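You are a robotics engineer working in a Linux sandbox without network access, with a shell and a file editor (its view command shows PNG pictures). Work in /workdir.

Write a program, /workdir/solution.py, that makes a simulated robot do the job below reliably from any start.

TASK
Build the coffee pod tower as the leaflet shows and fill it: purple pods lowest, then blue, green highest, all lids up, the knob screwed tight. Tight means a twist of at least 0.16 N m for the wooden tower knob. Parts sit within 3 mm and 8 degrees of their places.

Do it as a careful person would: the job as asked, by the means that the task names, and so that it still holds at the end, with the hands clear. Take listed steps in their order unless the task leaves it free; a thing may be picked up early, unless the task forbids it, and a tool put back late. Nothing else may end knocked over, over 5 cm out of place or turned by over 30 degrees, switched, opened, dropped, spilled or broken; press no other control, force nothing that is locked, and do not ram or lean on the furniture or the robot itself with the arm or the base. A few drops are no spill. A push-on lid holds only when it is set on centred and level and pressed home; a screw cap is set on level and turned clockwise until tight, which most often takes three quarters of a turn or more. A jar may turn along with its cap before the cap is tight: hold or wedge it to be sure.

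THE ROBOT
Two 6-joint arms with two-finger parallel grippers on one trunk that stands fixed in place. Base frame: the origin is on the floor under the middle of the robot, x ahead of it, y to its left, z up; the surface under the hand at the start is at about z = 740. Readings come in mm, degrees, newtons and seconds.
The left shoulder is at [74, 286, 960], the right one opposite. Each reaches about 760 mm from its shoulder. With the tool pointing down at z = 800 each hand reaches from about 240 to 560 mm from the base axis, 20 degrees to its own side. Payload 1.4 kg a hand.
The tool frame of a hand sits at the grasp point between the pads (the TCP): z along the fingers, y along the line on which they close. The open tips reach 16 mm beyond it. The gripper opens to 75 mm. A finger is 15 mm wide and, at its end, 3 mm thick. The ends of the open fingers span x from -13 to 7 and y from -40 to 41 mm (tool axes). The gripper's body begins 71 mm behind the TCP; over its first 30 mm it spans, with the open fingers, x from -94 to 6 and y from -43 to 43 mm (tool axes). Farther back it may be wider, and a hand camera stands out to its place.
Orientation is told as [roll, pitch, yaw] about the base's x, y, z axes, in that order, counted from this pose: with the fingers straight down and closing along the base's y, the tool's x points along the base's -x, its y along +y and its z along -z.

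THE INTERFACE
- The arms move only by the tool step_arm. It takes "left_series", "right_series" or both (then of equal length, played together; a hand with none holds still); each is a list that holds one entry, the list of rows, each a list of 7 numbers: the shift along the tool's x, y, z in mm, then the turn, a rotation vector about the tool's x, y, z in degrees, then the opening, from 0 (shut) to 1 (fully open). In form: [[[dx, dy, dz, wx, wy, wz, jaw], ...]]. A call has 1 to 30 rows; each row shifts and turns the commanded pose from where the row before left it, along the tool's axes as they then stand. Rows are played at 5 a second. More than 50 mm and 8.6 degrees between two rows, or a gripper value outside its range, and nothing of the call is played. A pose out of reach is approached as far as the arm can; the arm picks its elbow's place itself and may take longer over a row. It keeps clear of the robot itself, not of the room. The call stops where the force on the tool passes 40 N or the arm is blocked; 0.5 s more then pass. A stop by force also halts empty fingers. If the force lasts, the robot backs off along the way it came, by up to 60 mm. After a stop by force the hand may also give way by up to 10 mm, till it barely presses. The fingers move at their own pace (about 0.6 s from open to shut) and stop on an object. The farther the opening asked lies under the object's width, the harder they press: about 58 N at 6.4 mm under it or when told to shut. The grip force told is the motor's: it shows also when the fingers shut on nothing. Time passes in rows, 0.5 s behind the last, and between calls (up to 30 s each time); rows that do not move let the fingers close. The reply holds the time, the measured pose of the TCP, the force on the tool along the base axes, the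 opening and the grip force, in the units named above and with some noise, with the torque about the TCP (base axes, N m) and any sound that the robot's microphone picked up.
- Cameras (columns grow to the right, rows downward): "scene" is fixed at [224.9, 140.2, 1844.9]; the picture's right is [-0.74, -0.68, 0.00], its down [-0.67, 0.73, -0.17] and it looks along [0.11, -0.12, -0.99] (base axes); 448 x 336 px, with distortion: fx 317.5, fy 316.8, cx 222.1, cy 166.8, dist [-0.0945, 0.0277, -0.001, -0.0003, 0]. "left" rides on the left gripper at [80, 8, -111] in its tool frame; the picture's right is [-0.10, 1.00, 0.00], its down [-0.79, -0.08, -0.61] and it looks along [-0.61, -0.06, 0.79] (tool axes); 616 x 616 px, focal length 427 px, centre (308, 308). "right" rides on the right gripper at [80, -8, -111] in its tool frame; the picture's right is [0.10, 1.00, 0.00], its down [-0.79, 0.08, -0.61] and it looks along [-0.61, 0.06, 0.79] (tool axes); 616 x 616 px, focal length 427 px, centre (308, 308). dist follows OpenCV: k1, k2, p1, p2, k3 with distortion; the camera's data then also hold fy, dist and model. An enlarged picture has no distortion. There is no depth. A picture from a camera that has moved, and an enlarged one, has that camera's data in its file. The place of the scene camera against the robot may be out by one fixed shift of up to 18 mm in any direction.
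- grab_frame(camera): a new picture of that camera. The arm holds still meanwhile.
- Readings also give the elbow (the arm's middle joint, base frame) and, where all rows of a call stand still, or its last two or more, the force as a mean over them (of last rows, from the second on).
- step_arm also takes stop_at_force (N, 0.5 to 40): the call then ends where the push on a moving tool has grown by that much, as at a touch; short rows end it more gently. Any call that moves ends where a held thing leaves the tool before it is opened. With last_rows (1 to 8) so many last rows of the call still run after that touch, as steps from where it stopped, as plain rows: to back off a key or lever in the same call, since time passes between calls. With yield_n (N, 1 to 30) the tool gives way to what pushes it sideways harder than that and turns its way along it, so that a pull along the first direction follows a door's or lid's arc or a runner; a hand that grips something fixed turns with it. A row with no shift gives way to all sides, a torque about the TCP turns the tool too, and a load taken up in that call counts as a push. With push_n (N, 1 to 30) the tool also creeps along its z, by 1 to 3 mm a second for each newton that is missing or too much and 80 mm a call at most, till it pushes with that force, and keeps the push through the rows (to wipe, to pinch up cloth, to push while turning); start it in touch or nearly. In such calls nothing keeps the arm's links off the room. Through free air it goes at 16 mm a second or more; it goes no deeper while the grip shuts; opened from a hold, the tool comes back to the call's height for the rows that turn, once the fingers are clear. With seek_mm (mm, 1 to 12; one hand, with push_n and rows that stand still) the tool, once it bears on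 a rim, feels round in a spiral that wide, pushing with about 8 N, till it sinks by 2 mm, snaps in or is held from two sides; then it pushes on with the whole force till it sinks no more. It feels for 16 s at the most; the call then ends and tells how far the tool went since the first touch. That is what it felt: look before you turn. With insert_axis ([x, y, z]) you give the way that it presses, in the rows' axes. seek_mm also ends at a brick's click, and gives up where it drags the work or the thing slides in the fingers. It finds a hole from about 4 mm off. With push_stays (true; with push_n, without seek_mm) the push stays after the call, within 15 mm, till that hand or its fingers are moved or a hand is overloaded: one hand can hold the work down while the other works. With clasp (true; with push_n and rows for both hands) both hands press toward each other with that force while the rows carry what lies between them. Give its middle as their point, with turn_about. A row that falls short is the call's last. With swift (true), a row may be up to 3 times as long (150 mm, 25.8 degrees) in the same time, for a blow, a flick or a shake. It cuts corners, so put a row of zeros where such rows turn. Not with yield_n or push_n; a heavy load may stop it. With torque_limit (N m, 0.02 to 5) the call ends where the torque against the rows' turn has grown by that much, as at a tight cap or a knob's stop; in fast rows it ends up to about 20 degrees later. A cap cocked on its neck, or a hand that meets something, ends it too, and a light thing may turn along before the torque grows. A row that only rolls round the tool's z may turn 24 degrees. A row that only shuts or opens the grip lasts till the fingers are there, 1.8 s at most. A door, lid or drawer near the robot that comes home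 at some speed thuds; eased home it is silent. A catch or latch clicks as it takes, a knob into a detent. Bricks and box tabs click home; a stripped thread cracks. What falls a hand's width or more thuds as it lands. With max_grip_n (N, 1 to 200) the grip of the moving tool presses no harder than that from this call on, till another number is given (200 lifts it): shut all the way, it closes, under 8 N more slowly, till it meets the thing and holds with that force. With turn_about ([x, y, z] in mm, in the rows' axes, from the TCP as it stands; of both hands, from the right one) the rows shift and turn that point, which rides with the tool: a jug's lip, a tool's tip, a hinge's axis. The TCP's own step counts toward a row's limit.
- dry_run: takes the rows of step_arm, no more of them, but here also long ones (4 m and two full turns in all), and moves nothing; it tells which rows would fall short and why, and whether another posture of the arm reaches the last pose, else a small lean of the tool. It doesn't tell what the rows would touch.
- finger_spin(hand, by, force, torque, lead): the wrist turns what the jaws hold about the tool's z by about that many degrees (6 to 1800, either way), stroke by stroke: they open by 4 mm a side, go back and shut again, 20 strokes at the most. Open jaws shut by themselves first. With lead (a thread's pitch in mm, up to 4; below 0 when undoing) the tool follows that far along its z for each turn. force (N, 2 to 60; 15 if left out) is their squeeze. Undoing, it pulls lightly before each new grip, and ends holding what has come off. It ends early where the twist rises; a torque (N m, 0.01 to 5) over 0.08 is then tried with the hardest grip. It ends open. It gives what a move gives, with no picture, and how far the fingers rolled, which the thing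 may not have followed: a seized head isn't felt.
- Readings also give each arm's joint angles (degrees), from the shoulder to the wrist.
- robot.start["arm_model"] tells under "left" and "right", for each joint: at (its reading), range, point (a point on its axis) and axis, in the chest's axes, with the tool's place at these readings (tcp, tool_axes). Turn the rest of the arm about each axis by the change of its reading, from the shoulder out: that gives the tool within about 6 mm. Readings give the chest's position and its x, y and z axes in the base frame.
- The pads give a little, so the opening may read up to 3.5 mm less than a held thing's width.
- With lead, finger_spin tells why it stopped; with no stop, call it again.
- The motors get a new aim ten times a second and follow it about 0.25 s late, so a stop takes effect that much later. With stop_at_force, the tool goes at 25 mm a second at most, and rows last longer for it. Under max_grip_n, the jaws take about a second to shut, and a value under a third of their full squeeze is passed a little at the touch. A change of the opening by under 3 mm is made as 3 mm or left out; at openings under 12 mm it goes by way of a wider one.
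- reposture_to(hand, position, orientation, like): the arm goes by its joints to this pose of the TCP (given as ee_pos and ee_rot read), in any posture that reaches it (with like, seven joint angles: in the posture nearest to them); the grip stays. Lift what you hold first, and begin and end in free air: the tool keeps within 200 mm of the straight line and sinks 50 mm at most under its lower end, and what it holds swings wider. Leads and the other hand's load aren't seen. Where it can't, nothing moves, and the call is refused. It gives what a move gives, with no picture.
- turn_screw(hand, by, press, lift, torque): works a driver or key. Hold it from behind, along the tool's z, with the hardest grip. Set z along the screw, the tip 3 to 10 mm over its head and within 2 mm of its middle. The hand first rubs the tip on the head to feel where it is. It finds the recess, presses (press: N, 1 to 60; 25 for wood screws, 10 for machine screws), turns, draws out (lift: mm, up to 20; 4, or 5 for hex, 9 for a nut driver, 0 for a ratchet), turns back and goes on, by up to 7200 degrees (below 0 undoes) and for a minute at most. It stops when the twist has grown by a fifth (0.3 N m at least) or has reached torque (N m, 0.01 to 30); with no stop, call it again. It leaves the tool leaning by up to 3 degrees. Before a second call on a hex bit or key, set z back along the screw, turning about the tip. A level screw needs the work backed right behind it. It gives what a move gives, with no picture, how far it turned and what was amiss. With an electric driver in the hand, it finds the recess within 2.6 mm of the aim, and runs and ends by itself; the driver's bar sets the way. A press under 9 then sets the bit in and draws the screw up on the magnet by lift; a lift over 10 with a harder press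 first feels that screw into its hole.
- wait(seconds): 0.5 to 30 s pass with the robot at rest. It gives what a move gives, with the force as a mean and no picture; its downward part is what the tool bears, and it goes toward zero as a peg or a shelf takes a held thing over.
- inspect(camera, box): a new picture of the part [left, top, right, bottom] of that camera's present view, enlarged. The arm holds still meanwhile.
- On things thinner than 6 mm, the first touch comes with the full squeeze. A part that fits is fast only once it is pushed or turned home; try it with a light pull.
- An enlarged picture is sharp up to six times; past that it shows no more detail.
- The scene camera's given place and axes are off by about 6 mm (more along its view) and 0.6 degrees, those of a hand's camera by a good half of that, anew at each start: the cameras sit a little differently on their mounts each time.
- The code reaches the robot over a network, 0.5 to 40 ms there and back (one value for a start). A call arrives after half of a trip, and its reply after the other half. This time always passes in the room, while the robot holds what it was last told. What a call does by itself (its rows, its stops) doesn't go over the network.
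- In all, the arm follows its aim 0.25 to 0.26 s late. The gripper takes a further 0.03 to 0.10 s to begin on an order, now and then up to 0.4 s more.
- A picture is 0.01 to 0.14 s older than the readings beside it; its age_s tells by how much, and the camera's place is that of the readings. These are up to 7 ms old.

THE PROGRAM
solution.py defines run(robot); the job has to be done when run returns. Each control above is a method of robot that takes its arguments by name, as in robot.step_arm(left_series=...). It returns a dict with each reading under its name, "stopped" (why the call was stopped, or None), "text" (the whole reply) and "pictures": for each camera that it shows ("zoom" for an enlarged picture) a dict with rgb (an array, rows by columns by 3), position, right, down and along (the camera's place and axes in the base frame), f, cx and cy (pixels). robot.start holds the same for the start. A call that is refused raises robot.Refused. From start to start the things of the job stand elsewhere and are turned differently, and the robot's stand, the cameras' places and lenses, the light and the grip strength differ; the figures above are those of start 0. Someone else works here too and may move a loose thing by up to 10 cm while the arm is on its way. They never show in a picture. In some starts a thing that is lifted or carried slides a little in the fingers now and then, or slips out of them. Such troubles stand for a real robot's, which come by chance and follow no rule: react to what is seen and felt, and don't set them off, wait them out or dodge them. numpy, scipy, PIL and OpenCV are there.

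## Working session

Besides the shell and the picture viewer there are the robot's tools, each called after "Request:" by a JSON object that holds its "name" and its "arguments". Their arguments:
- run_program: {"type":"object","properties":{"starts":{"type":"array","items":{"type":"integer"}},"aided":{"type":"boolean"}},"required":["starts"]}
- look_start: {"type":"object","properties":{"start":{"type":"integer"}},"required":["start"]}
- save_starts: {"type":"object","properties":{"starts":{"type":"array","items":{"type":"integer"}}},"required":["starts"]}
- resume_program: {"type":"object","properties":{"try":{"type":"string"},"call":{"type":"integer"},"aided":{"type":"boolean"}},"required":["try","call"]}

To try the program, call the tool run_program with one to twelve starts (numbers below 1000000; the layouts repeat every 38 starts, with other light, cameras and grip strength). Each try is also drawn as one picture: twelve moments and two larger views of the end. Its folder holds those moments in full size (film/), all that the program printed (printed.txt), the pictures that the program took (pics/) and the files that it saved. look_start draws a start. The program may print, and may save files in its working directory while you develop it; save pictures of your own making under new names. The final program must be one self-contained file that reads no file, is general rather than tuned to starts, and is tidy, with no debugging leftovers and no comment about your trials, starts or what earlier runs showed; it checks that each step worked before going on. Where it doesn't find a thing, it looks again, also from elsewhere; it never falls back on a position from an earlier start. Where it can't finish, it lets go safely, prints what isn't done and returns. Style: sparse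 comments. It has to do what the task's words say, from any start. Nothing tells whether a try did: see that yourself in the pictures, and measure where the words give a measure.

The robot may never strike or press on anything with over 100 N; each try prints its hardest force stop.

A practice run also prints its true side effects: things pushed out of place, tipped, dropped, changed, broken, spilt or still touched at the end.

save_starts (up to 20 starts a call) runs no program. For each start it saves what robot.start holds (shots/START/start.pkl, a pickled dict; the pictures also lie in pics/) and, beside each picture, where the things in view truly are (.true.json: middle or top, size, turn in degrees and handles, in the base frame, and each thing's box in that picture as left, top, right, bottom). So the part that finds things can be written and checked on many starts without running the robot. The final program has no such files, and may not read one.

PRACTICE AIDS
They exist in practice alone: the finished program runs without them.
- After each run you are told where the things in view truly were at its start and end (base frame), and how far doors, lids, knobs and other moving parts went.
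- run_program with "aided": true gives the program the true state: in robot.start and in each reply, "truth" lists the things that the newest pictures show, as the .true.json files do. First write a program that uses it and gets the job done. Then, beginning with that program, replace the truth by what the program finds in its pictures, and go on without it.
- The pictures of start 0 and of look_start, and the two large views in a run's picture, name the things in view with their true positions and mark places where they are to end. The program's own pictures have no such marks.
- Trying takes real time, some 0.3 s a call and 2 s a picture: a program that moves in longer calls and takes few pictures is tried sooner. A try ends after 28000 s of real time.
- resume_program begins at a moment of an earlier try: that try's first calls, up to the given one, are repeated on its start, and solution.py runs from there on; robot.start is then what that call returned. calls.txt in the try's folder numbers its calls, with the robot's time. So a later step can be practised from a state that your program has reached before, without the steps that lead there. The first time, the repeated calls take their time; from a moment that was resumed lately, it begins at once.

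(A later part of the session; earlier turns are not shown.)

```bash
cd /workdir && sed -n 430,860p src/f_job.py
```

```text
            loads += [load] * bool(load)
            view.hide((load or arm.load).set_in(*arm.tool()).skin())
            self.doubt = True
            lines.append(view.post(self.tower[0], target.p[2]))
            self.doubt = False
        if not loads:
            self.doubt = True
            raise Trouble(f'the {arm.load} sits badly in the hand')
        loads = [load for load in loads if norm(load.p - loads[-1].p) < 1.5]
        arm.load = arm.load.moved(np.mean([load.p for load in loads], 0), Rot.from_matrix([load.R for load in loads]).mean().as_matrix())
        across, offsets = map(np.array, zip(*lines))
        shift = np.linalg.solve(across.T @ across + .005 * np.eye(3), across.T @ offsets)
        if norm(shift) > 12 or np.abs(across @ shift - offsets).max() > 2:
            self.doubt = True
            raise Trouble('the post is not where it was')
        return shift + .6 * across[-1] * (offsets[-1] - across[-1] @ shift)

    def exact(self, arm, hover, target, in_tower):
        """The tool's pose that brings the load to the target, as both show from above it."""
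        if in_tower and target.kind in ('tier', 'sleeve'):
            shift = self.sight(arm, hover, target)
        else:
            self.move(arm, hover)
            arm.trim(1.5, True, 3)
            self.keeps(arm)
            view = self.look(arm)
            arm.load = self.gauge(view) or arm.load
            shift = self.align(view) if in_tower else 0
        R = arm.tool()[1]
        R = spin(deg(np.cross(R @ arm.load.R[:, 2], target.R[:, 2]))) @ R
        if target.kind == 'tier':
            R = turn(2, rad(wrap(bearing(target.R[:, 0]) - bearing(R @ arm.load.R[:, 0]), 90))) @ R
        return target.p + shift - R @ arm.load.p, R

    def enter(self, arm, p, R, depth):
        """Feels round p, where the load meets what takes it, till it goes in; returns where it did."""
        side = at(R[:, 1], 0)
        for k, (out, across) in enumerate(FEEL):
            q = p + out * np.cross(side, UP) + across * side
            arm.go(q + (12 if k else 22) * UP, R)
            arm.sink(q + 4 * UP, R)
            arm.trim()
            if arm.sink(q - (depth + .5) * UP, R, 4, 4) < depth / 2 + .5:
                return q
            arm.go(at(arm.tool(arm.goal)[0], p[2] + 10), R)
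        raise Trouble(f'the {arm.load} did not go in')

    def square(self, arm, p, R, taper):
        """Works the tier over the post's taper, keeping each small shift or twist that lets it sink deeper."""
        side = at(R[:, 1], 0)
        moves = cycle([(-1.7, 0, 0), (1.7, 0, 0), (0, 0, 4), (0, 0, -4), (0, 1.4, 0), (0, -1.4, 0)])
        move, best, least = np.zeros(3), np.zeros(3), np.inf
        for k in range(15):
            out, across, twist = best + move
            axes = turn(2, rad(twist)) @ R
            q = p + out * np.cross(side, UP) + across * side + (R - axes) @ arm.load.p
            if k:
                arm.go(at(q, taper + 13), axes, 8)
            arm.sink(at(q, taper + 4), axes)
            arm.trim(.4)
            left = arm.sink(at(q, taper - 14), axes, 3, 4)
            if left < 3:
                return
            if left < least - .8:
                best, least = best + move, left
                if k:
                    continue
            move = np.array(next(moves))
        raise Trouble('the tier does not go onto the square of the post')

    def lower(self, arm, target, p, R):
        """Brings the load down as far as the hand can."""
        entry, kind = self.entry(target), target.kind
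        p = self.enter(arm, p + entry * UP, R, 4.5 if kind == 'knob' else 9) - entry * UP
        if kind == 'tier':
            self.square(arm, p, R, p[2] + entry - 20)
        if kind in ('tier', 'sleeve', 'washer'):
            arm.slide(p[2] - .5 + (kind == 'sleeve') * max(entry - 96, 0), 15)

    def put(self, arm, targets, in_tower=False):
        """Sets the load down at one of the targets."""
        cost, stance, target = self.landing(arm, arm.load, targets)
        if np.isinf(cost):
            raise Trouble(f'the {target} cannot be set down')
        rise = self.entry(target) + 22
        p, R = self.exact(arm, lifted(stance, rise), target, in_tower)
        try:
            if in_tower:
                arm.shunned.append((stance, 1))
                self.doubt = True
                self.lower(arm, target, p, R)
                self.doubt = False
            else:
                arm.go(p + rise * UP, R)
                arm.sink(p - .5 * UP, R)
            self.keeps(arm)
            arm.load = None
            (self.unseen if in_tower else self.loose).append(target)
            arm.grip(GRASP[target.kind].opening)
        finally:
            now, axes = arm.tool(arm.goal)
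            arm.go(at(now, p[2] + rise), axes)

    def shelve(self, plan, spot):
        self.take(plan)
        self.put(plan.arm, [spot])

    def lay(self, arm):
        """Lays the load down on a free spot, as upright as the arm can."""
        opening = arm.opening() + 12
        cost, stance = self.resting(arm, arm.load, opening, self.spots(arm.load.set_in(*arm.tool()), [arm], 110))
        if np.isinf(cost):
            raise Trouble(f'the {arm.load} cannot be laid down')
        self.move(arm, lifted(stance, HOVER))
        arm.trim(1.5, True, 3)
        self.keeps(arm)
        arm.sink(*pose(lifted(stance, -1)))
        self.unseen.append(arm.load.set_in(*arm.tool()))
        arm.load = None
        arm.grip(opening)
        arm.go(*pose(lifted(stance, HOVER)))

    def stand_up(self, thing):
        """Picks a fallen part up to be laid down afresh; where it's hemmed in, moves a neighbour away first."""
        plan = self.plan(thing)
        if plan.arm:
            return self.take(plan)
        near = [other for other in self.loose if other.kind != 'foot' and not other.fallen() and apart(other.p, thing.p) < other.radius + 110]
        self.shelve(*self.relay(sorted(near, key=lambda other: apart(other.p, thing.p))))

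    def perch(self, view, target):
        """The part as it shows at or over its place in the tower."""
        shift = 0 if target.kind == 'tier' else self.align(view)
        for dz in np.arange(6 * (target.kind == 'knob'), self.entry(target), 6):
            fitted, seen, share = view.follow(target.moved(target.p + shift + dz * UP), PLACED[target.kind])
            if seen > .3 and share > .55:
                return fitted.moved(fitted.p - shift)

    def confirm(self, target):
        """Whether the part shows at its place; it's then mapped as a part of the tower, or as loose if it sits wrongly."""
        arm, kind, wrong = (self.out or self.arms)[0], target.kind, []
        for wish in [None] * (kind in ('pod', 'washer', 'knob')) + [(0, -10, 220), (45, -10, 220), (-45, -10, 220)]:
            view = self.look(arm, target.point(target.height), *wish) if wish else self.look(arm)
            if not (fitted := self.perch(view, target)):
                continue
            # A picture tells least about the distance along its line of sight.
            off, sight = fitted.p - target.p, (target.p - view.p) / norm(target.p - view.p)
            sure = off - .6 * (off @ sight) * sight
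            if kind == 'tier' and abs(off[2]) < 4:
                self.shift_tower(target, fitted)
                target.p, target.R = at(fitted.p, target.p[2]), turn(2, rad(bearing(fitted.R[:, 0])))
            elif (np.abs([norm(sure[:2]), sure[2], fitted.lean()]) < SEATED[kind]).all():
                target.p = target.p + at(sure, 0) * (kind == 'pod')
            else:
                wrong.append(fitted)
                if len(wrong) < 2:
                    continue
                break
            self.tower.append(target)
            return True
        if wrong:
            self.loose.append(wrong[-1])
            raise Trouble(f'the {target} sits wrongly')
        return False

    def trace(self, thing):
        """Finds an unseen part: at its place in the tower, or else anywhere."""
        name = str(thing)
        if self.missing()[name]:
            places = self.places(name) if self.tower and name == self.due()[0] else []
            if not any(self.confirm(place) for place in places if apart(place.p, thing.p) < 40):
                if self.doubt:
                    return self.locate()
                self.hunt(thing)
        self.unseen.remove(thing)

    # The foot

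    def at_post(self, p, twist=0., back=0., tilt=-40.):
        yaw = bearing(p - self.left.base) + twist
        return np.array([*at(p - back * heading(yaw), TIP - 57), yaw, tilt])

    def reach_post(self, foot):
        arm, planned = self.left, foot.p
        arm.grip(44, 200)
        self.move(arm, self.at_post(foot.p, 0, 70, -25))
        self.refresh(self.look(arm), foot)
        if apart(planned, foot.p) > 8:
            raise Trouble('the foot has been moved')
        arm.go(*pose(self.at_post(foot.p, 0, 30)), 12)
        arm.trim(2, True, 3)
        arm.go(*pose(self.at_post(foot.p)), 12)
        arm.trim(.8)

    def leave_post(self, p):
        self.left.grip(44)
        self.left.go(*pose(self.at_post(p)), 12)
        self.left.go(*pose(self.at_post(p, 0, 70, -25)), 14)

    def carry_foot(self, foot):
        """Takes the foot by its post and sets it down where both arms can work at it."""
        arm = self.left
        self.reach_post(foot)
        try:
            if not POST - 1.5 < arm.grip(0, 200) < 1.5 * POST:
                raise Trouble('the post is not between the fingers')
            start = pose(self.at_post(foot.p))
            arm.go(start[0] + 35 * UP, start[1], 8)
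            arm.trim(4, True, 4)
            for p in np.linspace(foot.p, self.site, int(apart(foot.p, self.site) / 45) + 2)[1:]:
                arm.steer(*arm.tool(arm.goal), .5)
                arm.go(*pose(lifted(self.at_post(p), 35)), 10)
            arm.trim(2, True, 3)
            lag = arm.lag
            for part in np.linspace(.8, 0, 5):
                arm.lag = lag * min(2 * part, 1)
                arm.go(*pose(lifted(self.at_post(self.site), max(70 * part - 35, 0))), 3)
        finally:
            foot.p = at(arm.tool()[0], TABLE)
            self.leave_post(foot.p)

    def feel_post(self, foot):
        """Tells by the post's width in four directions how its faces are turned."""
        arm, yaws, widths = self.left, [], []
        self.reach_post(foot)
        for twist in (-33, -11, 11, 33):
            arm.go(*pose(self.at_post(foot.p, twist)), 14)
            arm.trim(.8)
            widths.append(arm.grip(0, 15))
            yaws.append(bearing(arm.tool()[1][:, 1]))
            arm.grip(30)
        self.leave_post(foot.p)
        angles = np.arange(0, 90, .25)
        misses = POST * np.abs(heading(np.array(yaws) - angles[:, None])).sum(-1) - widths
        best = misses.std(1).argmin()
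        if np.abs(misses[best]).max() > 1.2:
            raise Trouble('the post does not feel square')
        foot.R = turn(2, rad(angles[best]))

    def choose_site(self):
        points = self.ground.points.reshape(-1, 3)
        room = self.ground.room(points)
        good = (self.ground.outside(points) > 0) & (room > 82) & (apart(points, self.left.base) > 300)
        if not good.any():
            raise Trouble('there is no room for the tower')
        self.site = at(points[good][np.argmin(np.abs(points[good, 0] - SITE) - self.ground.rim(points[good]))], TABLE)

    # The steps

    def set_foot(self):
        foot = self.foot()
        self.refresh(self.look(self.left, foot.point(10), 0, -10, 260), foot)
        strays = [thing for thing in self.loose if thing is not foot and self.hinders(thing.p, thing)]
        if strays:
            self.shelve(*self.relay(strays))
        elif apart(foot.p, self.site) > 14:
            self.carry_foot(foot)
        else:
            self.feel_post(foot)
            self.refresh(self.look(self.left), foot)
            foot.p = self.site = at(foot.p, TABLE)
            self.loose.remove(foot)
            self.tower.append(foot)

    def add(self, name):
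        targets = self.places(name)
        things = [thing for thing in self.loose if str(thing) == name]
        if not things:
            return self.hunt(targets[0])
        things = [thing for thing in things if thing.p[2] > TABLE + 12] or things
        plan = min((self.plan(thing, targets) for thing in things), key=lambda plan: plan.cost + apart(plan.thing.p, self.site) / 150)
        if not plan.arm:
            return self.shelve(*self.relay(sorted(things, key=lambda thing: apart(thing.p, self.site)), targets))
        self.take(plan)
        self.put(plan.arm, targets, True)

    def stroke(self, arm, way):
        """Turns the knob along the way, and where it gets stiff, on degree by degree; tells whether it withstood the twist."""
        with suppress(Trouble):
            arm.play(arm.solve(*pose(way)), torque_limit=.2)
            return False
        p, R = arm.tool(arm.goal)
        for angle in range(1, 21):
            arm.play([arm.solve(p, turn(2, -rad(angle)) @ R)], rest=1)
            if arm.twist() > TIGHT:
                return True
        return False

    def tighten(self):
        """Turns the knob clockwise, stroke by stroke, till it is down and twice withstands the twist."""
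        arm, knob = self.left, next(thing for thing in self.tower if thing.kind == 'knob')
        twists = np.linspace(60, -60, 31)
        arcs = np.array([stances(knob.point(23), (1, 0, 0), bearing(knob.p - arm.base) + twists, tilt) for tilt in (-10, -15, -20, -25, -30)])
        reach = np.minimum(arm.reach(lifted(arcs, 12)), arm.reach(lifted(arcs, 32)) + 2) > 4
        k = np.argmax(reach.sum(1))
        arc = arcs[k][reach[k]]
        if len(arc) < 8:
            raise Trouble('the knob is out of reach')
        arm.grip(50, 200)
        self.move(arm, lifted(arc[0], 32))
        height, firm = 7., 0
        for _ in range(40):
            arm.trim(1)
            view = self.look(arm)
            shift = self.align(view, knob)
            fitted, _, share = view.follow(knob.moved(knob.p + shift + height * UP), (1, 1, 2, 1, 1, .01), painted=False)
            if share > .5:
                height = np.clip(fitted.p[2] - knob.p[2] - shift[2], 0, 9)
            self.tight = firm >= 2 and height < 3
            if self.tight or firm > 4:
                break
            way = arc + [*shift + (height - 4) * UP, 0, 0]
            arm.sink(*pose(way[0]))
            arm.trim()
            try:
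                if abs(arm.grip(0, 200) - GRASP['knob'].width) > 3:
                    self.doubt = True
                    raise Trouble('the knob is not between the fingers')
                firm = firm + 1 if self.stroke(arm, lifted(way[1:], -1)) else 0
            finally:
                arm.grip(50)
            done = np.abs(wrap(way[:, 3] - arm.stance()[3])).argmin()
            arm.play(arm.solve(*pose(lifted(way[:done + 1:2][::-1], 4))))
        arm.go(*pose(lifted(arc[0], 32)))
        if not self.tight:
            self.patience -= PATIENCE / 3
            raise Trouble('the knob does not go down and get tight')

    def locate(self):
        """Finds the tower again where it may have been pushed, and looks whether its top pods are still there."""
        top = self.top()
        if top[0].kind == 'foot':
            self.loose, self.tower, self.doubt = self.loose + self.tower, [], False
            return
        for wishes in ((0, -10, 240), (40, -10, 290), (-40, -10, 350)):
            view = self.look(self.left, top[0].point(20), *wishes)
            view.things, best, least = [], None, .5
            for p in [top[0].p] + view.spot('disc', top[0].p[2], top[0].p, 130)[:2]:
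                for yaw in (0, 10, -10, 20, -20, 30, -30, 40, -40):
                    if least < .7:
                        group = [thing.seen_from(top[0].p, np.eye(3)).set_in(p, turn(2, rad(yaw))) for thing in top]
                        view.things = view.fit(group, (5, 5, .5, .05, .05, 5), (9, 5, 3, 2))
                        seen, share = np.transpose([view.match(thing) for thing in view.things])
                        if seen @ share > least * seen.sum():
                            best, least = view.things, seen @ share / seen.sum()
            if best:
                view.things = best
                self.shift_tower(top[0], best[0])
                for thing, fitted in zip(top, best):
                    _, seen, share = view.follow(fitted, CLOSE[thing.kind])
                    if thing.kind == 'pod' and seen > .4 and share < .5:
                        self.tower.remove(thing)
                        self.unseen.append(thing)
                return
        raise Trouble('the tower is not to be found')

    def shift_tower(self, part, fitted):
        """Moves the whole tower on the map so that this part of it stands as fitted."""
        p, R = at(part.p, 0), turn(2, rad(wrap(bearing(fitted.R[:, 0]) - bearing(part.R[:, 0]), 90)))
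        for thing in self.tower:
            thing.take_pose(thing.seen_from(p, np.eye(3)).set_in(at(fitted.p, 0), R))
        self.site, self.doubt = self.tower[0].p, False

    def step(self):
        loaded = [arm for arm in self.arms if self.holds(arm)]
        fallen = [thing for thing in self.loose if thing.fallen()]
        if loaded:
            self.lay(loaded[0])
        elif self.unseen:
            self.trace(self.unseen[-1])
        elif self.doubt:
            self.locate()
        elif fallen:
            self.stand_up(fallen[0])
        elif not self.tower:
            self.set_foot()
        elif self.due():
            self.add(self.due()[0])
        else:
            self.tighten()

    def build(self):
        height = 0
        while not self.tight:
            if len(self.tower) > height:
                height, self.patience, self.left.shunned, self.right.shunned = len(self.tower), PATIENCE, [], []
            self.patience -= 1
            if self.patience < 0:
                raise Trouble('it gets no further')
            try:
                self.step()
            except (Trouble, self.robot.Refused) as trouble:
                print(f'Trying again: {trouble}')

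    def work(self):
        self.explore()
        self.choose_site()
        self.build()

    def let_go(self, arm):
        """Lays the load down, or else lowers it till something bears it."""
        with suppress(Trouble):
            self.lay(arm)
        if self.holds(arm):
            p, R = arm.tool(arm.goal)
            with suppress(Trouble):
                arm.sink(at(p, TABLE), R)
            arm.load = None
            arm.grip(arm.opening() + 12)
            arm.go(p, R)

    def withdraw(self):
        for arm in list(self.out):
            with suppress(Trouble, self.robot.Refused):
                if self.holds(arm):
                    self.let_go(arm)
                self.park(arm)


def run(robot):
    job = Job(robot)
    try:
        job.work()
    except Exception as reason:
        print(f'Not finished ({reason}). Still to do: {", ".join(job.due() + ["tightening the knob"])}')
    job.withdraw()
```

```bash
cd /workdir && cat src/e_map.py; sed -n 56,166p src/d_see.py
```

```text
STEPS = [name for colour in HUES for name in ('tier', *4 * [f'{colour} pod'], 'sleeve')] + ['washer', 'knob']
PARTS = ['foot'] + STEPS


class Survey:
    """Works out from many pictures both where things stand and how the arms differ from their readings."""

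    def __init__(self, arms):
        self.arms, self.views, self.marks = arms, [], []

    def add(self, view):
        """Notes what shows in the view; view.things tells what is expected."""
        found = [thing for kind in SHAPE for thing in view.find(kind)]
        for thing in view.things:
            if not any(thing.same(other) for other in found):
                fitted, seen, share = view.follow(thing, CLOSE[thing.kind])
                if seen > .5 and share > .66:
                    found.append(fitted)
        view.found = [thing.seen_from(view.p, view.R) for thing in found]
        for thing in view.found:
            height = {'tier': RING, 'foot': 12, 'knob': 21}.get(thing.kind, thing.height)
            for p in seats(thing, RING) if thing.kind == 'tier' else [thing.point(height)]:
                self.marks.append((len(self.views), str(thing), height, p / norm(p)))
        self.views.append(view)

    def review(self):
        """Goes through all the pictures again with the present calibration."""
        views, self.views, self.marks = self.views, [], []
        for view in views:
            self.add(view)

    def rays(self, xs):
        """Origin and direction of each mark's line of sight, with these calibrations."""
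        index, _, _, rays = zip(*self.marks)
        p, R = np.zeros((len(self.views), 3)), np.zeros((len(self.views), 3, 3))
        for arm, x in zip(self.arms, xs):
            own = [k for k, view in enumerate(self.views) if view.arm is arm]
            if own:
                p[own], R[own] = arm.eye(np.array([self.views[k].q for k in own]), x)
        return p[list(index)], np.einsum('nij,nj->ni', R[list(index)], np.array(rays))

    def places(self, xs):
        p, d = self.rays(xs)
        z = TABLE + 3 + np.array([mark[2] for mark in self.marks])
        return p + d * ((z - p[:, 2]) / d[:, 2])[:, None]

    def alike(self):
        index, names = (np.array([mark[k] for mark in self.marks]) for k in (0, 1))
        return (names[:, None] == names) & (index[:, None] != index)

    def sides(self):
        return np.array([self.views[mark[0]].arm.side for mark in self.marks])

    def search(self, pairs, which, values):
        """Tries values for some of the joint offsets, and keeps those with which the pairs of marks agree best."""
        x = np.array([arm.x for arm in self.arms])
        places = self.places(x)
        i, j = np.nonzero(np.triu(self.alike() & pairs & (apart(places[:, None], places[None]) < 130)))
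        trials = np.stack(np.meshgrid(*values), -1).reshape(-1, len(values))
        scores = []
        for x[which] in trials:
            places = self.places(x)
            scores.append(np.exp(-(apart(places[i], places[j]) / 10) ** 2).sum() - .02 * np.square(x[which]).sum())
        x[which] = trials[np.argmax(scores)]
        for arm, part in zip(self.arms, x):
            arm.x = part

    def groups(self, within, together):
        """Rows that tell which marks are one and the same point."""
        places = self.places([arm.x for arm in self.arms])
        sides = self.sides()
        near = self.alike() & (apart(places[:, None], places[None]) < within) & (together | (sides[:, None] == sides))
        rows = []
        while near.any():
            k = near.sum(1).argmax()
            row = near[k] | (np.arange(len(near)) == k)
            near[row], near[:, row] = False, False
            rows.append(row)
        return np.array(rows)

    def adjust(self, within, together=True, sure=False):
        rows = self.groups(within, together)
        group, used = np.nonzero(rows)
        heights = np.array([self.marks[row.argmax()][2] for row in rows])
        levels, doubt = np.full(len(rows), TABLE + 3), np.full(len(rows), 2.)
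        prior, spread = np.tile(Arm.PRIOR, 2), np.tile(Arm.SPREAD, 2)
        ranges = norm(self.places([arm.x for arm in self.arms]) - self.rays([arm.x for arm in self.arms])[0], axis=1)[used]
        error = .25 + ranges / 800

        def misses(x):
            p, d = (part[used] for part in self.rays(x.reshape(2, -1)))
            across = np.eye(3) - d[:, :, None] * d[:, None]
            weighed = across / error[:, None, None] ** 2
            A = np.einsum('gn,nij->gij', rows[:, used] & (group == np.arange(len(rows))[:, None]), weighed) + np.outer(UP, UP) / doubt[:, None, None] ** 2
            b = np.zeros((len(rows), 3))
            np.add.at(b, group, np.einsum('nij,nj->ni', weighed, p))
            points = np.linalg.solve(A, (b + UP * ((levels + heights) / doubt ** 2)[:, None])[..., None])[..., 0]
            return np.einsum('nij,nj->ni', across, points[group] - p), points[:, 2] - heights

        def residuals(x):
            off, bases = misses(x)
            return np.r_[(off / error[:, None]).ravel(), (bases - levels) / doubt, (x - prior) / spread]

        x, plain = np.concatenate([arm.x for arm in self.arms]), error
        for _ in range(4):
            off, bases = misses(x)
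            size = norm(off, axis=1) / plain
            error = plain * np.sqrt(1 + (size / max(1.5, 2 * np.median(size))) ** 2)
            if sure:
                levels = np.where(bases > TABLE + 2, TABLE + 4, TABLE)
                doubt = .4 + np.abs(bases - levels) / 2
            x = least_squares(residuals, x, x_scale=spread, max_nfev=3).x
        for arm, part in zip(self.arms, x.reshape(2, -1)):
            arm.x = part

    def calibrate(self):
        if not self.arms[0].fitted:
            sides, wide, narrow = self.sides(), np.arange(-9, 9.1, 1.5), np.arange(-4, 4.1, .5)
            for k, arm in enumerate(self.arms):
                self.search(np.outer(sides == arm.side, sides == arm.side), np.s_[k, 3:6], [(-2.5, 0, 2.5), wide, wide])
            self.adjust(20, False)
            self.search(sides[:, None] != sides, np.s_[:, 0], [narrow, narrow])
            self.adjust(20)
        self.adjust(12)
        self.adjust(9, sure=True)
        for arm in self.arms:
            arm.fitted = True
        for view in self.views:
            view.settle()

    def things(self):
        """The parts that the newest pictures bear out best."""
        guesses = []
        for view in self.views[::-1]:
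            for thing in view.found:
                thing = thing.set_in(view.p, view.R)
                ray = thing.point(thing.height) - view.p
                p = at(view.p + ray * (TABLE + 3 + thing.height - view.p[2]) / ray[2], TABLE + 3)
                if thing.kind == 'foot':
                    p = at(thing.p, TABLE)
                if not any(str(other) == str(thing) and apart(other.p, p) < 14 for other in guesses):
                    guesses.append(Thing(thing.kind, p, turn(2, rad(bearing(thing.R[:, 0]))), thing.colour))
        scores = []
        for thing in guesses:
            shares, places = [], []
            for view in self.views[::-1]:
                view.things = [other for other in guesses if apart(other.p, thing.p) > other.radius + thing.radius]
                if len(shares) < 5 and apart(view.p, thing.p) < 1.6 * (view.p[2] - TABLE):
                    fitted, seen, share = view.follow(thing, LOOSE[thing.kind])
                    if seen > .5:
                        shares.append(share)
                        if share > .6:
                            places.append(fitted)
            weights = .65 ** np.arange(len(shares))
            scores.append(weights @ shares / (weights.sum() + .3))
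            if places:
                thing.take_pose(places[0])
        things = []
        for k in np.argsort(scores)[::-1]:
            thing = guesses[k]
            free = all(apart(thing.p, other.p) > .7 * (thing.radius + other.radius) for other in things)
            if scores[k] > .33 and free and [str(other) for other in things].count(str(thing)) < PARTS.count(str(thing)):
                things.append(thing)
        return things


class Ground:
    """Finds the two square trays by their colours."""
    STEP, HALF, RIM = 4., 173., 8.

    def __init__(self, views, things):
        low, high = at(AREA[0], TABLE + 2), at(AREA[1], TABLE + 2)
        layers = {}
        for view in views:
            for thing in things:
                view.hide(thing.skin() if thing.kind != 'foot' else thing.p + thing.radius * ROUND, 5)
            image, valid = view.flat(low, high, self.STEP)
            view.settle()
            layers.setdefault(view.arm, []).append(np.ma.array(np.diff(np.log(image + 8)), mask=~np.dstack([valid, valid])))
        left, right = (np.ma.median(np.ma.array(stack), 0) for stack in layers.values())
        right += np.ma.median((left - right).reshape(-1, 2), 0).filled(0)
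        tint = np.ma.mean(np.ma.array([left, right]), 0)
        self.points = low + self.STEP * np.stack([*np.indices(tint.shape[:2])[::-1], np.zeros(tint.shape[:2])], -1)
        outside = np.array([apart(self.points, thing.p) - thing.radius for thing in things])
        misses = []
        for kind in ('pod', 'tier', 'foot'):
            around = outside[[thing.kind == kind for thing in things]].min(0)
            misses.append(norm(tint.data - np.ma.median(tint[(around > 4) & (around < 14)], 0).data, axis=2))
        sort = np.where(np.min(misses, 0) < .15, np.argmin(misses, 0), 2)
        known = ~tint.mask[..., 0]
        self.trays = [self.square(np.float32(known * ((sort == k) - .4)), np.median([thing.p for thing in things if thing.kind == kind], 0))
                      for k, kind in enumerate(('pod', 'tier'))]
        self.front, self.back = (np.min([p[0] for p, _ in self.trays]) + d for d in (-self.HALF, self.HALF))

    def square(self, member, near):
        offsets = self.STEP * np.moveaxis(np.indices((111, 111))[::-1] - 55, 0, -1)
        turns = turn(2, rad(np.arange(-8, 8.1)))[:, :2, :2]
        scores = []
        for R in turns:
            out = np.abs(offsets @ R).max(-1) - self.HALF
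            scores.append(cv2.filter2D(member, -1, -np.tanh(out / 3) * np.exp(-(out / 25) ** 2)) * (apart(self.points, near) < 150))
        k, row, column = np.unravel_index(np.argmax(scores), np.shape(scores))
        return self.points[row, column, :2], turns[k]

    def outside(self, p):
        """How far p lies outside the nearer tray."""
        return np.min([np.abs((p[..., :2] - middle) @ R).max(-1) for middle, R in self.trays], 0) - self.HALF

    def level(self, p):
        return TABLE + 4 * (self.outside(p) < 0)

    def rim(self, p):
        return np.abs(self.outside(p) + self.RIM / 2) - self.RIM / 2

    def room(self, p):
        """Radius of the level ground round p, on a tray or between the two."""
        (right, _), (left, _) = self.trays
        between = np.min([p[..., 0] - self.front + 20, self.back - p[..., 0], p[..., 1] - right[1], left[1] - p[..., 1]], 0)
        return np.where(self.outside(p) < 0, self.rim(p), np.minimum(self.rim(p), between))
        return np.float32(rays[:, 1:] / np.abs(rays[:, :1]))

    def outline(profile, count, sort, beside=None):
        skin = lathe(profile)
        flat = flatten(skin)
        hull = cv2.convexHull(flat, returnPoints=False)[:, 0]
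        hull = np.append(hull, hull[0])
        run = np.append(0, np.cumsum(norm(np.diff(flat[hull], axis=0), axis=1)))
        t = np.arange(count) * run[-1] / count
        points, ahead, behind = (np.stack([np.interp((t + d) % run[-1], run, c) for c in skin[hull].T], 1) for d in np.array([0, .2, -.2]) * t[1])
        along, out = (v / norm(v, axis=1, keepdims=True) for v in (ahead - behind, points - skin.mean(0)))
        keep = np.ones(count, bool)
        if beside:
            other = cv2.convexHull(flatten(lathe(beside)))
            keep = np.array([cv2.pointPolygonTest(other, uv, False) < 0 for uv in flatten(points).tolist()])
        parts.append((points[keep], along[keep], out[keep], np.full(keep.sum(), sort)))

    top = thing.height * UP
    if thing.kind == 'pod':
        circle(top, PRINT, 64, RIDGE)
        body, flange = [(17.2, 0), (18, 1.2), (22.1, 43)], [(25.5, 43.2), (25.5, 45)]
        outline(body, 40, EDGE, flange)
        outline(flange, 32, EDGE, body if eye[2] < 60 else None)
    elif thing.kind == 'sleeve' and thing.fallen():
        outline(SHAPE['sleeve'], 48, EDGE)
        circle(top, 7.5, 16, EDGE)
    elif thing.kind == 'sleeve':
        circle(top, 7.5, 28, RISE)
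        circle(top, 10, 28, FALL)
        outline(SHAPE['sleeve'], 36, EDGE)
    elif thing.kind == 'washer':
        outline([(12.1, 0), (13, .9), (13, 7.1), (12.1, 8)], 48, EDGE)
        circle(top, 5, 12, EDGE)
    elif thing.kind == 'knob':
        outline(SHAPE['knob'][1:], 56, EDGE)
        outline(SHAPE['knob'][:2], 32, EDGE, SHAPE['knob'][1:])
        circle(top, SHAPE['knob'][-1][0], 40, EDGE, 1)
    elif thing.kind == 'foot':
        outline([(74, 0), (74, 9)], 90, RISE)
        circle(15 * UP, 13, 32, FALL)
    else:
        outline([(73.4, 0), (74, .6), (74, DISC - .6), (73.4, DISC)], 90, RISE)
        rings = SEAT * heading(np.arange(45, 360, 90))
        for seat in rings:
            circle(seat + RING * UP, 20, 36, RISE, -1)
            circle(seat + 13.2 * UP, 22.9, 30, FALL, 1)
            circle(seat + 3.8 * UP, 22.9, 30, RISE, 1)
            flanks(seat, 22.9, np.linspace(5.5, 10.5, 5))
        circle(21.5 * UP, 11.05, 24, FALL, 1)
        flanks(0 * UP, 10.8, np.linspace(6, 19, 8))
        parts = [np.concatenate(part) for part in zip(*parts)]
        points, free = parts[0], True
        sight = eye - points
        for middle, r, h in [(seat, 22.9, 13.6) for seat in rings] + [(0 * UP, 11, 22.4)]:
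            t = ((middle - points)[:, :2] * sight[:, :2]).sum(1) / apart(eye, points) ** 2
            t = np.clip(t, 0, np.maximum(h - points[:, 2], 0) / sight[:, 2])
            free &= (apart(points + t[:, None] * sight, middle) > r + 1.2) | (apart(points, middle) < r + .1)
        return [part[free] for part in parts]
    return [np.concatenate(part) for part in zip(*parts)]


def votes(feature, valid, radius, blur, level, ridge=False):
    """How well each pixel is the middle of a circle that is higher inside, or of a bright ring."""
    feature = cv2.GaussianBlur(feature, (0, 0), blur)
    valid = cv2.erode(np.uint8(valid), np.ones((int(3 * blur) * 2 + 1,) * 2, np.uint8)).astype(np.float32)
    gy, gx = np.gradient(feature * blur / level)
    if ridge:
        (gxy, gxx), gyy = np.gradient(gx * blur), np.gradient(gy * blur, axis=0)
    pad, (rows, columns) = int(radius) + 1, feature.shape
    score, count = np.zeros((2, rows + 2 * pad, columns + 2 * pad), np.float32)
    for c, s, _ in np.float32(heading(np.arange(0, 180, 15))):
        if ridge:
            main = gxx * -(c * c) - gxy * (2 * c * s) - gyy * (s * s)
            cross = gxx + gyy + main
        else:
            main, cross = gx * -c - gy * s, gy * c - gx * s
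        vote = valid * main / np.sqrt(1 + main * main + 4 * cross * cross)
        for side in (1, -1):
            x, y = (pad - side * int(round(radius * t)) for t in (c, s))
            score[y:y + rows, x:x + columns] += vote if ridge or side > 0 else -vote
            count[y:y + rows, x:x + columns] += valid
    return (score / np.maximum(count, 16))[pad:-pad, pad:-pad]


class View:
    def __init__(self, arm, picture, things=()):
        self.arm, self.q, self.opening, self.things = arm, arm.joints(), arm.opening(), list(things)
        self.image = cv2.GaussianBlur(picture['rgb'].astype(np.float32), (0, 0), .7)
        self.f, self.c = picture['f'], np.array([picture['cx'], picture['cy']]) - .5
        self.settle()

    def settle(self):
        """Takes over the arm's present calibration."""
        self.p, self.R = self.arm.eye(self.q)
        p, R = self.arm.tool(self.q)
        fingers = hand_points(self.opening, self.arm.side)[0]
        plate = block((-60, 8), (-200, 200), (-66, -60), step=400)
        self.free = np.ones(self.image.shape[:2], np.float32)
        self.free[:2] = self.free[:, :2] = self.free[:, -2:] = 0
        for part in (fingers[fingers[:, 1] > 0], fingers[fingers[:, 1] < 0], plate):
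            self.hide(p + part @ R.T, 3 if self.arm.fitted else 10)
        self.free[int(self.project(p + R @ [8, 0, -60])[1]):] = 0

    def hide(self, points, margin=3):
        if ((points - self.p) @ self.R[:, 2]).min() > 5:
            hull = cv2.convexHull(np.int32(self.project(points)))
            cv2.fillConvexPoly(self.free, hull, 0)
            cv2.polylines(self.free, [hull], True, 0, 2 * margin)

    def project(self, points):
        local = (points - self.p) @ self.R
```

```bash
cd /workdir && cat src/dbg.py src/state.py res.py tr.py vw.py; ls runs | tail -20
```

```text
import pickle, traceback, time
np.set_printoptions(precision=1, suppress=True, linewidth=200)
NAMES = {'pod tower foot': 'foot', 'black tier': 'tier', 'chrome sleeve': 'sleeve'}
class Spy:
    def __init__(s, r): s.r = r; s.start = r.start; s.Refused = r.Refused; s.n = 0; s.f = open('spy.txt', 'w'); s.truth = []; s.pic = None; s.t = 0
    def note(s, *a):
        s.f.write('## ' + ' '.join(map(str, a)) + '\n'); s.f.flush()
    def __getattr__(s, name):
        def call(**k):
            o = getattr(s.r, name)(**k); s.n += 1; h = 'right' if 'right_series' in k or k.get('hand') == 'right' else 'left'
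            rows = k.get(h + '_series', [[]])[0]
            if name == 'grab_frame': s.truth = o.get('truth', []); s.pic = o['pictures'][k['camera']]
            t = f"{s.n} {name} {h[0]} rows {len(rows)} {np.sum(rows,0)[:6] if rows else ''} jaw {rows[-1][6] if rows else 0:.2f} { {a:b for a,b in k.items() if 'series' not in a} or '' }"
            if h + '_ee_pos' in o and name != 'grab_frame':
                s.t = o['time']; a = JOB[0].arms[h == 'right'] if JOB else None
                t += f" t {o['time']} F {o[h+'_force']} T {o[h+'_ft_torque'][2]} open {o[h+'_opening']} {o[h+'_gripper_force']} "
                if a:
                    keep = a.reply; a.reply = o; p, R = a.tool(); a.reply = keep; t += f"p {p} "
                t += str([l for l in o['text'].split('\n') if not l.startswith(('left_', 'right_', 'left joints allow', 'right joints allow', 'chest', 'time', 'stops so'))] or '')
            s.f.write(t + '\n'); s.f.flush(); return o
        return call
JOB, LOG = [], []
def tup(t): return (t.kind, t.p.copy(), t.R.copy(), t.colour)
def show(x):
    if isinstance(x, Thing): return f'<{x} {x.p} lean {x.lean():.1f} yaw {bearing(x.R[:,0]):.1f}>'
    if isinstance(x, Plan): return f'plan({x.cost:.1f} {x.arm and x.arm.name} {show(x.thing)} {x.arm and x.arm.polar(x.stance)} {x.grasp and x.grasp[:5]})'
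    if isinstance(x, Arm): return x.name
    if isinstance(x, View): return 'view'
    if isinstance(x, (list, tuple)): return '(' + ', '.join(show(y) for y in x[:6]) + ')'
    if isinstance(x, np.ndarray) and x.shape == (3, 3): return 'R'
    if isinstance(x, (float, np.floating)): return f'{x:.2f}'
    return str(x)
def trace(cls, name, enter=True):
    f = getattr(cls, name)
    def g(self, *a, **k):
        spy = JOB[0].robot
        if enter: spy.note('>', name, show(a))
        try: r = f(self, *a, **k)
        except Exception as e: spy.note('!', name, repr(e)); raise
        if r is not None: spy.note('<', name, show(r))
        return r
    setattr(cls, name, g)
for n in ('take', 'put', 'confirm', 'search', 'carry_foot', 'feel_post', 'add', 'tighten', 'exact', 'lower', 'relay', 'sight', 'enter', 'locate', 'gauge', 'square', 'hunt', 'examine', 'lay', 'stand_up', 'perch', 'stroke'): trace(Job, n)
trace(Job, 'align', False); trace(Arm, 'sink'); trace(Arm, 'slide'); trace(View, 'post', False)
_look = Job.look
def look(self, arm, *a):
    v = _look(self, arm, *a); spy = self.robot; k = len(LOG)
    LOG.append(dict(n=spy.n, arm=arm.name, q=v.q, opening=v.opening, x=arm.x.copy(), fitted=arm.fitted, mount=arm.mount, base=arm.base, f=spy.pic['f'], truth=spy.truth,
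                    things=[tup(t) for t in v.things], tower=len(self.tower), held=bool(arm.load), fits=[]))
    v.log = LOG[-1]; cv2.imwrite(f'v{k:03d}.png', spy.pic['rgb'][..., ::-1]); spy.note('view', k, arm.polar(arm.stance())); return v
Job.look = look
_follow = View.follow
def follow(self, thing, *a, **k):
    r = _follow(self, thing, *a, **k)
    if a[0] is TUMBLED or a[0][0] == 1.5: return r
    if r[1] > 0 and hasattr(self, 'log') and self.log is LOG[-1]:
        self.log['fits'].append((tup(thing), tup(r[0]), r[1], r[2]))
        if JOB[0].site is not None and (norm(thing.point(thing.height / 2) - self.arm.tool(self.q)[0]) < 75 or thing.p[2] > TABLE + 10 or thing.kind == 'foot' or r[1] > .5 > r[2]):
            JOB[0].robot.note('   follow', show(r[0]), 'moved', r[0].p - thing.p, f'seen {r[1]:.2f} share {r[2]:.2f}')
    return r
View.follow = follow
_tumbled = View.tumbled
def tumbled(self, model, ground):
    r = _tumbled(self, model, ground); JOB[0].robot.note('   tumbled', [(g.middle(), round(g.lean()), round(float(s), 2)) for g, s in r[:4]]); return r
View.tumbled = tumbled
_work = Job.work
def work(self):
    try: _work(self)
    except Trouble: raise
    except Exception: print(traceback.format_exc()[-900:]); raise
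Job.work = work
_step = Job.step
def step(self):
    state = dict(n=self.robot.n, step=len(self.tower), loose=[tup(t) for t in self.loose], tower=[tup(t) for t in self.tower], site=self.site, ground={k: v for k, v in self.ground.__dict__.items() if k != 'points'}, rear=Planner.rear,
                 out=[a.name for a in self.out], arms=[{k: v for k, v in a.__dict__.items() if k not in ('robot', 'reply', 'load')} for a in self.arms], loads=[a.load and tup(a.load) for a in self.arms],
                 doubt=self.doubt, unseen=[tup(t) for t in self.unseen])
    STATES.append(pickle.loads(pickle.dumps(state))); self.robot.note('STATE', len(STATES) - 1, 'tower', state['step'], 'call', self.robot.n, 't', self.robot.t, 'cpu', round(time.process_time()))
    try: return _step(self)
    except Exception as e:
        print(f'[state {len(STATES) - 1} tower {len(self.tower)} call {self.robot.n} view {len(LOG)}]', end=' '); TROUBLES.append(1)
        if not isinstance(e, Trouble): print(traceback.format_exc()[-900:])
        if len(TROUBLES) > CAP: print(e); raise RuntimeError('debug cap')
        raise
TROUBLES, CAP = [], 10
Job.step = step
STATES = []
_run = run
_init = Job.__init__
def init(self, robot):
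    _init(self, robot); JOB[:] = [self]
Job.__init__ = init
def run(robot):
    spy = Spy(robot); TROUBLES.clear(); LOG.clear(); STATES.clear(); JOB.clear()
    try: _run(spy)
    except Exception: print(traceback.format_exc()[-900:])
    finally:
        pickle.dump((LOG, STATES), open('log.pkl', 'wb')); print('calls', spy.n, 'views', len(LOG), 'time', spy.t, 'cpu', round(time.process_time()), 'tower', len(JOB[0].tower))

def restore(self, robot, state):
    JOB[:] = [self]; self.robot = robot; self.arms = []
    for d in state['arms']:
        a = Planner.__new__(Planner); a.__dict__.update(d); a.robot, a.reply, a.load = robot, robot.start, None; self.arms.append(a)
    self.left, self.right = self.arms
    self.loose, self.tower, self.ghosts, self.patience = [Thing(*t) for t in state['loose']], [Thing(*t) for t in state['tower']], [], PATIENCE
    self.site, Planner.rear, self.tries, self.rng = state['site'], state['rear'], 0, np.random.default_rng(0)
    self.ground = Ground.__new__(Ground); self.ground.__dict__.update(state['ground']); self.out = [a for a in self.arms if a.name in state['out']]
    g = self.ground; n = np.int32((AREA[1] - AREA[0]) / 4)[::-1]
    g.points = at(AREA[0], TABLE + 2) + 4 * np.stack([*np.indices(n)[::-1], np.zeros(n)], -1)
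    robot.n = state['n']
    self.doubt, self.tight, self.unseen = state.get('doubt', False), False, [Thing(*t) for t in state.get('unseen', [])]
    for a, l in zip(self.arms, state.get('loads', [None, None])): a.load = l and Thing(*l)
def resume(self): self.build()
import base64, zlib
STATE = pickle.loads(zlib.decompress(base64.b64decode(b'eJzNmHs8VFsbxwfjdqSQcCghlep0Ed1Ea4ckjltUFE0zZhjTjGHsSdQphKjdTZsuujglpRKlm061RjeFQ65FpySKDkKdKcrl3TPDubxpxuf957zrj71ne/Zez3c9z/o9ay1R5GRzXZK4/YSbYXLBuItQDiOHoYwQ3FkJU2RzuWEM3A83M8PI64O5NBzTCeZzQiJmUPy5PMYMDp+NBlF5PGoEjo2g8Bj+3OAwlMf3R/H9OKYofhPHlIPpklf2486kONxOjoZvx5fjZs5yzgpxOFMVU6SjESEM0SfyAfPxxASJVQGTs8ZdXV2d+okmvjiTUJyWaKfXYe1uXfwmEvE2pu1Rtd6GPDJ5TzObvx3BCTNThakm8sJU/9OHs0I8zhyTaOfYeW/MRuxLO7iocbxzY+ssUH2sYPK0l2lwq12q1cEoN8hLzQo06WsHO6nND49UJsPQwPo9G16kgbqoxvr6mmSgz910Oru7HYj8uKJEuBRCuHR8CI9xYn96up/2VZi2RyL+bzQOyTN8BMXlm2I4VrI5aXh5SWN/O0i43HAlvdYTdqJ7WD62KJjqySrq2OsJMia62HYSdt4M5ql94zjAWa/estIBhVXph+EYTQ7crTRWv6ZfwokpBvIYjGDipxnT+NuotV7UUs3mrYiBYZ/C44o5AqXzj1WXDSOkIW7Opl8IVy/U2tqFRz3h/owr1Ztd/WBRRNmksyme4P495Zhewp4yodBIt9ENsmPe3vPz9ANZ/Wiucbkb+HnS84wvg6hkGpvPEJFiZDSIwZMS2dnlhz3modFIWf59/h81G5Gq0byV6sOIrHWs5hPj3naQyAmypOmmQo7hDz1hthbQIn2Mqb1uKvB58HvheMK+Y4mXeX38KthlnfNQ7/Yc8P6pmeMU+ipQu9kF9vb/NQOkhTRF+7Cp3xkUWaq1wD8lKUDgdfFK0GQb2YxXF9Di+gkfY43ylW912QAtVaNciisCY+qEwvHjFkH10xMethD2pJBri3QbQuGSzL7duA0CjqSErvFqCAXbNLxvtwwwMq1lQPouKCW3GkYhGaO3tlLveyBZi09WF86VDfkrutr4MuHk5OQ/4L6pVFB/8bmDxasoeG9L8ouHh6jQ8CW5rJSwk3a+/BCzIhIKLjQdV30WBZqnXDd+EhgJkp3e+e8ahJwhglz0bcibOl1LXLyjkfye7EOUomhEs9L3ouEc2ZD3sqd775h4AFQ2pz5uIrKaWnZ1qWWLLZjyw/GRzb3t0NColZVC2A/YqtBTDS3htLlt5xd1WcLk8Sg5P9sWMvzn7+ofZrZLvu9a+tY+GkF7Txc0moYIvM80nhpnLptRqzy+0JvwEVYVe52+hgKiit8bKO5NBKGfvJPaS3xh7ZwVzT6Eff0DBceMuEQYo3XhiNyRRFiryrA9HpEIOq+138vr+1u2MaUwNoOxgSFFPU5PZxlPpUYhVWWv20tTGYKcbXLol3myWZdfkq8RifWoxnmmltVisP0kaYkwlALlTe46qtMWww/Pcq27CXv9E72jId50WLOh9BzKpoCKxqLkvavpYFVq6DnhMOMZe9rUcOEHPsIuv4tpb7ES/IBsXTd3GAUpcPZNsz7CR6R94c3CJgBmjNDvyprlBX6uH/3+Zj2AmpSgTFFOK9vHt6ydYwE3J8zscjD3gn6JVopu0yxAvsaPHn3/mJhR34ZEp/yU/qU/GlE6f9c2vZcuQLTXJ6gNA7JsEatYVEbeub/dqFDjCQ0odr41I5xgaxC2n1rpCa5GsEN7CPty/RMj6m6vhPIPbEa813cC49VPrK68sRLM/a7HfbhlqNgmwP0k5COJBQ3d256GCLJSgQm0kM24+1p3eSzhI/GVneXZnfZgXN/m7x+bxcOJ8kwWfZ01/EBx/P0CMfHy53dO27c6CVB1YpWLpseDj3bHDTV8kiB7nbaXZd/fAokphVPDmFLL+t7Iggl7r2xAHvld1sy2iUP0QLm++jDiee1ECCJK2sHLI3glhePBI4NnOq9HrYCrHFbORt6Nh4oHr5eIkl5cfH3egxYruPIaZWP2qBVAP7l/CeOd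FdiQoKvbN8x4ivdKaXxEsmnyEYhviGxG9ydrekUMbqfdnB+S9CFpoA08g0E7SWrr+FPoDEwR5YYT4ZRszgK4XFRKZLGtOUv8w8OR3gKb5ln1QRJ6I9nUrVduGa3ILQNqNqfm8wXv4PGCAmO/EnuwyTvjFPEMvEYXmovsMxc0Rix/pQGD3efctSgdB3O3zDujjNuDkbmZSf8ooVLK/JCMabIZHRZmmogYshx7zogYB2M18AwG7cOJrKzslyq6bE9CIpGITfY2OX+wJYwC2YyDPmQxDIcRUwrh80LYDFl7OnM0IfJdz0aksPNjWv8O+r/CyuyWAWmRc+wi5VcUaeU63slcGPj/CenvW7ndX8hH5ofGRrsGcP81SAZxMgtCpS3t0nSOKQXyuPxgOi466SmixIksTFQ8vu5MXtKZhvjjtJ8knZBcBUMPV95ZXjJco/8aTtRQw4gfAn5If8iWb4T3L387soUHBMQSY/g8cZpa3T44cAeDf5f4IwplAI8bTFRHJWJv5E9lU3nEUZOp9c/DJlPn66OmnYqY5DEPweOJt4jzCdV/Pc5aJkcisX4kLgP2+bESOx8j8xhE51+9QIob6ECBy0eJkGNkNiMAxakYmcrjiHMgygg5mMph4Kw1xHciT2HS0hwgam9ckMOHiJbPQ8TPfbskaSbmCJ0xBAWRADGF3MYhetaR9JxTu8nBhKbwEWg7TDq+XnAP+tqQQw7aN4EzJlU3TPqEwFPJyMJW73fY4HF3EUldDjFVqLLOUdFBElhyHS7juoFGp9fMGuN+qB9TZ+s+8QLsiD5om76jDY49re9oejAbTLn5OmJ7DQmparp1KWz6Bzid/nHKKK4ScspKK4MDLsKUcyqsZk4+yDtT+PDB1MPANK1KjalcChgjvxyLFRZBnxKagQXzd9DaNKVl3o3ugYNjGCNY2upnIWpqkZIwPfCRTLAeTKZ+sYyOitinDZBDCvEyMqoHHLnvi/avfgXKLp2dtqOuFlRSdt5JlG8B+K5HvxZ7V0G3lQeFMyxfQ/bEBN5kxs9gxy9ndIw7m6BkImLkQC6VPQSmkgRzFrlwcd2BWS+hSo4X08n7Gnjc+uxywYs6YK1XpeyhIoSGE8Zk1tphkH0nrdTv+4tQcr7nEJqWNnjxYF96Iv7QY232aSNEfnrCg7gXa76h5r8GX1lmdrjj1XVo0nKXct/8LXQy7+ndsqkBsq5wyBY17YBuM82jNy8Xzk/ypazwvgBJlqOfK/FnwTv7y3ha+xug1Wt+aIr72wEVYgosaji+dLAYYApsaqCUUEiviF83SX0LCEJRBh1PwJTDmPzgYOKn3xA+FCU+zI7ZfpIv7NyIvNG7QPW8FYrMZBweU1q2Z6DcWQpotjMrPhfYiQMligqVT8iURRHpU5EXFMhEcdY64kG2SsX32zzB31XKChTJ82uNQrFGWeuH7HhQpHmJPil+rp+BqTuWM7fuLfxcrnJU7U4HqHhToKPZoCZA2cvNfPNq4OTXv426ZtAGKzdfVab99gmUv/UoIo3thi9PB0WXqJAR+7j1eRMn3IZrXVTNNpU0whRLc0HwyizgV14RFP5BWzD32UfVJ8uegOvNYW7ZFzWRdSObfVwCj8ExRdle0c714PLUaiMrRgSoLq8dm1NdDPIN9jisZf4Cu529M61WN4EjxnoYPlMongIsntRYBXK643nX1yGJT27dOYj+JKAZpTz1ObRHpkR3pciZQ/NaKKQEHLab2QacJrZtfTQrFa5MOtv5wrgNOLplzS0AtSBr8WuHTR/PAQ7apmWinQ1U+JGzDSr94HeZ8ez6jvYBibKihoQcnJWqRZzPM3a8h2F7Lx9jKeRBV/VqRzejEnDVpenhpEu58LPted02YzqsXrzQNG9VnGTc26WOW+e5XOmbZV6IzejlVpG08YIzq39RwXfJVmdrzL65Z23ygIX2XrVwQp3INY+1mpENUPgmPXzM03bwm6+QJyfMBRpFsws8mi8Aksbo2rGTtOGJ1dWftic1wDT3GylyHoPqZCUTkEtBi2v05WYDN1aK1Cj8L9pkHSW6TGAdI65+OJ8h+scylS5e+qQesMOvm2NNF2YjE4N8V+TPfgwXbq1Y9FRoLXNWVLc5aOyjvIaUnp51s9OfgradVwJiqY0QU3ACdZl1IAaqe3aVtIDwbi2tjPRIkFvbVXW0sB7s1l/bE9lQATt03nNXnWuGA0cCVwKYzuXTUDyRWLu5YaJFnD/jP2Lw5eA=')))
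Job.__init__ = lambda self, robot: restore(self, robot, STATE)
Job.work = resume
"""python res.py RUN STATE [extra files]: builds solution.py that resumes from this state."""
import pickle,sys,glob,base64,subprocess,zlib,os
run=glob.glob(f'/workdir/runs/{sys.argv[1]}*')[0]
st=pickle.load(open(run+'/states.pkl','rb'))[int(sys.argv[2])] if os.path.exists(run+'/states.pkl') else pickle.load(open(run+'/log.pkl','rb'))[1][int(sys.argv[2])]
st['ground']={k:v for k,v in st['ground'].items() if k!='points'}
if os.environ.get('NEWCAL'):
    X=pickle.load(open('view/cal.pkl','rb'))[0]
    for a in st['arms']: a['x']=X[a['name']]
open('src/state.py','w').write(f"import base64, zlib\nSTATE = pickle.loads(zlib.decompress(base64.b64decode({base64.b64encode(zlib.compress(pickle.dumps(st)))!r})))\nJob.__init__ = lambda self, robot: restore(self, robot, STATE)\nJob.work = resume\n")
subprocess.run(['./mk.sh','src/dbg.py','src/state.py',*sys.argv[3:]]); print(os.path.basename(run),'call',st['n'],st['step'])
import pickle,sys,glob,numpy as np
run=glob.glob(f'/workdir/runs/{sys.argv[1]}*')[0]; LOG,ST=pickle.load(open(run+'/log.pkl','rb'))
key=sys.argv[2]; a,b=(int(x) for x in sys.argv[3:5]) if len(sys.argv)>3 else (0,9999)
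for k,l in enumerate(LOG):
    if a<=k<=b: print(k,l['n'],l['arm'][0],[(*np.round(t['centre']).astype(int).tolist(),round(t['tilt'])) for t in l['truth'] if key in t['name']])
from off import *
def views(run):
    run=glob.glob(f'/workdir/runs/{run}*')[0]; LOG,ST=pickle.load(open(run+'/log.pkl','rb'))
    def get(k):
        l=LOG[k]; a=Planner.__new__(Planner); a.x=l['x']; a.mount=l['mount']; a.base=l['base']; a.side=np.sign(a.base[1]); a.fitted=l['fitted']; a.name=l['arm']; a.joints=lambda:l['q']; a.opening=lambda:l['opening']
        v=View(a,dict(rgb=cv2.imread(f'{run}/v{k:03d}.png')[...,::-1],f=l['f'],cx=308,cy=308),[Thing(*t) for t in l['things']]); v.log=l; return v
    return get,LOG,ST
def job(run,k):
    """An offline Job at a saved state; arms move in thought only."""
    import re
    d=glob.glob(f'/workdir/runs/{run}*')[0]; st=pickle.load(open(d+'/log.pkl','rb'))[1][k]; J=Job.__new__(Job); J.arms=[]
    for dd in st['arms']:
        a=Planner.__new__(Planner); a.__dict__.update(dd); a.load=None; a.reply={a.name+'_opening':75*a.jaw}; J.arms.append(a)
    J.left,J.right=J.arms; J.loose,J.tower,J.unseen,J.ghosts=[Thing(*t) for t in st['loose']],[Thing(*t) for t in st['tower']],[Thing(*t) for t in st.get('unseen',[])],[]
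    J.site,Planner.rear,J.rng=st['site'],st['rear'],np.random.default_rng(0); J.ground=g=Ground.__new__(Ground); g.__dict__.update(st['ground']); J.out=[a for a in J.arms if a.name in st['out']]
    n=np.int32((AREA[1]-AREA[0])/4)[::-1]; g.points=at(AREA[0],TABLE+2)+4*np.stack([*np.indices(n)[::-1],np.zeros(n)],-1)
    for a,l in zip(J.arms,st['loads']): a.load=l and Thing(*l)
    return J
if __name__=='__main__':
    get,LOG,ST=views(sys.argv[1]); ims=[]; ks=list(map(int,sys.argv[2:])); sc=1.5 if len(ks)<=4 else 1
    for k in ks:
        v=get(k); F=v.log['fits']
        im=draw(v,[Thing(*f[1]) for f in F[-25:] if f[3]>.5],sc,col=(0,255,0)); draw(v,[Thing(*f[1]) for f in F[-25:] if f[3]<=.5],sc,im=im); ims.append(im)
    mont(ims,'/workdir/view/m.png',2 if len(ks)<=4 else 3,1,labels=ks)
016_start0
017_start0
018_start0
019_start0
020_start0
021_start1
022_start1
023_start1
024_start1
025_start1
026_start1
027_start1
028_start2
028_start3
028_start4
028_start5
028_start6
028_start7
029_start6
030_start6
```

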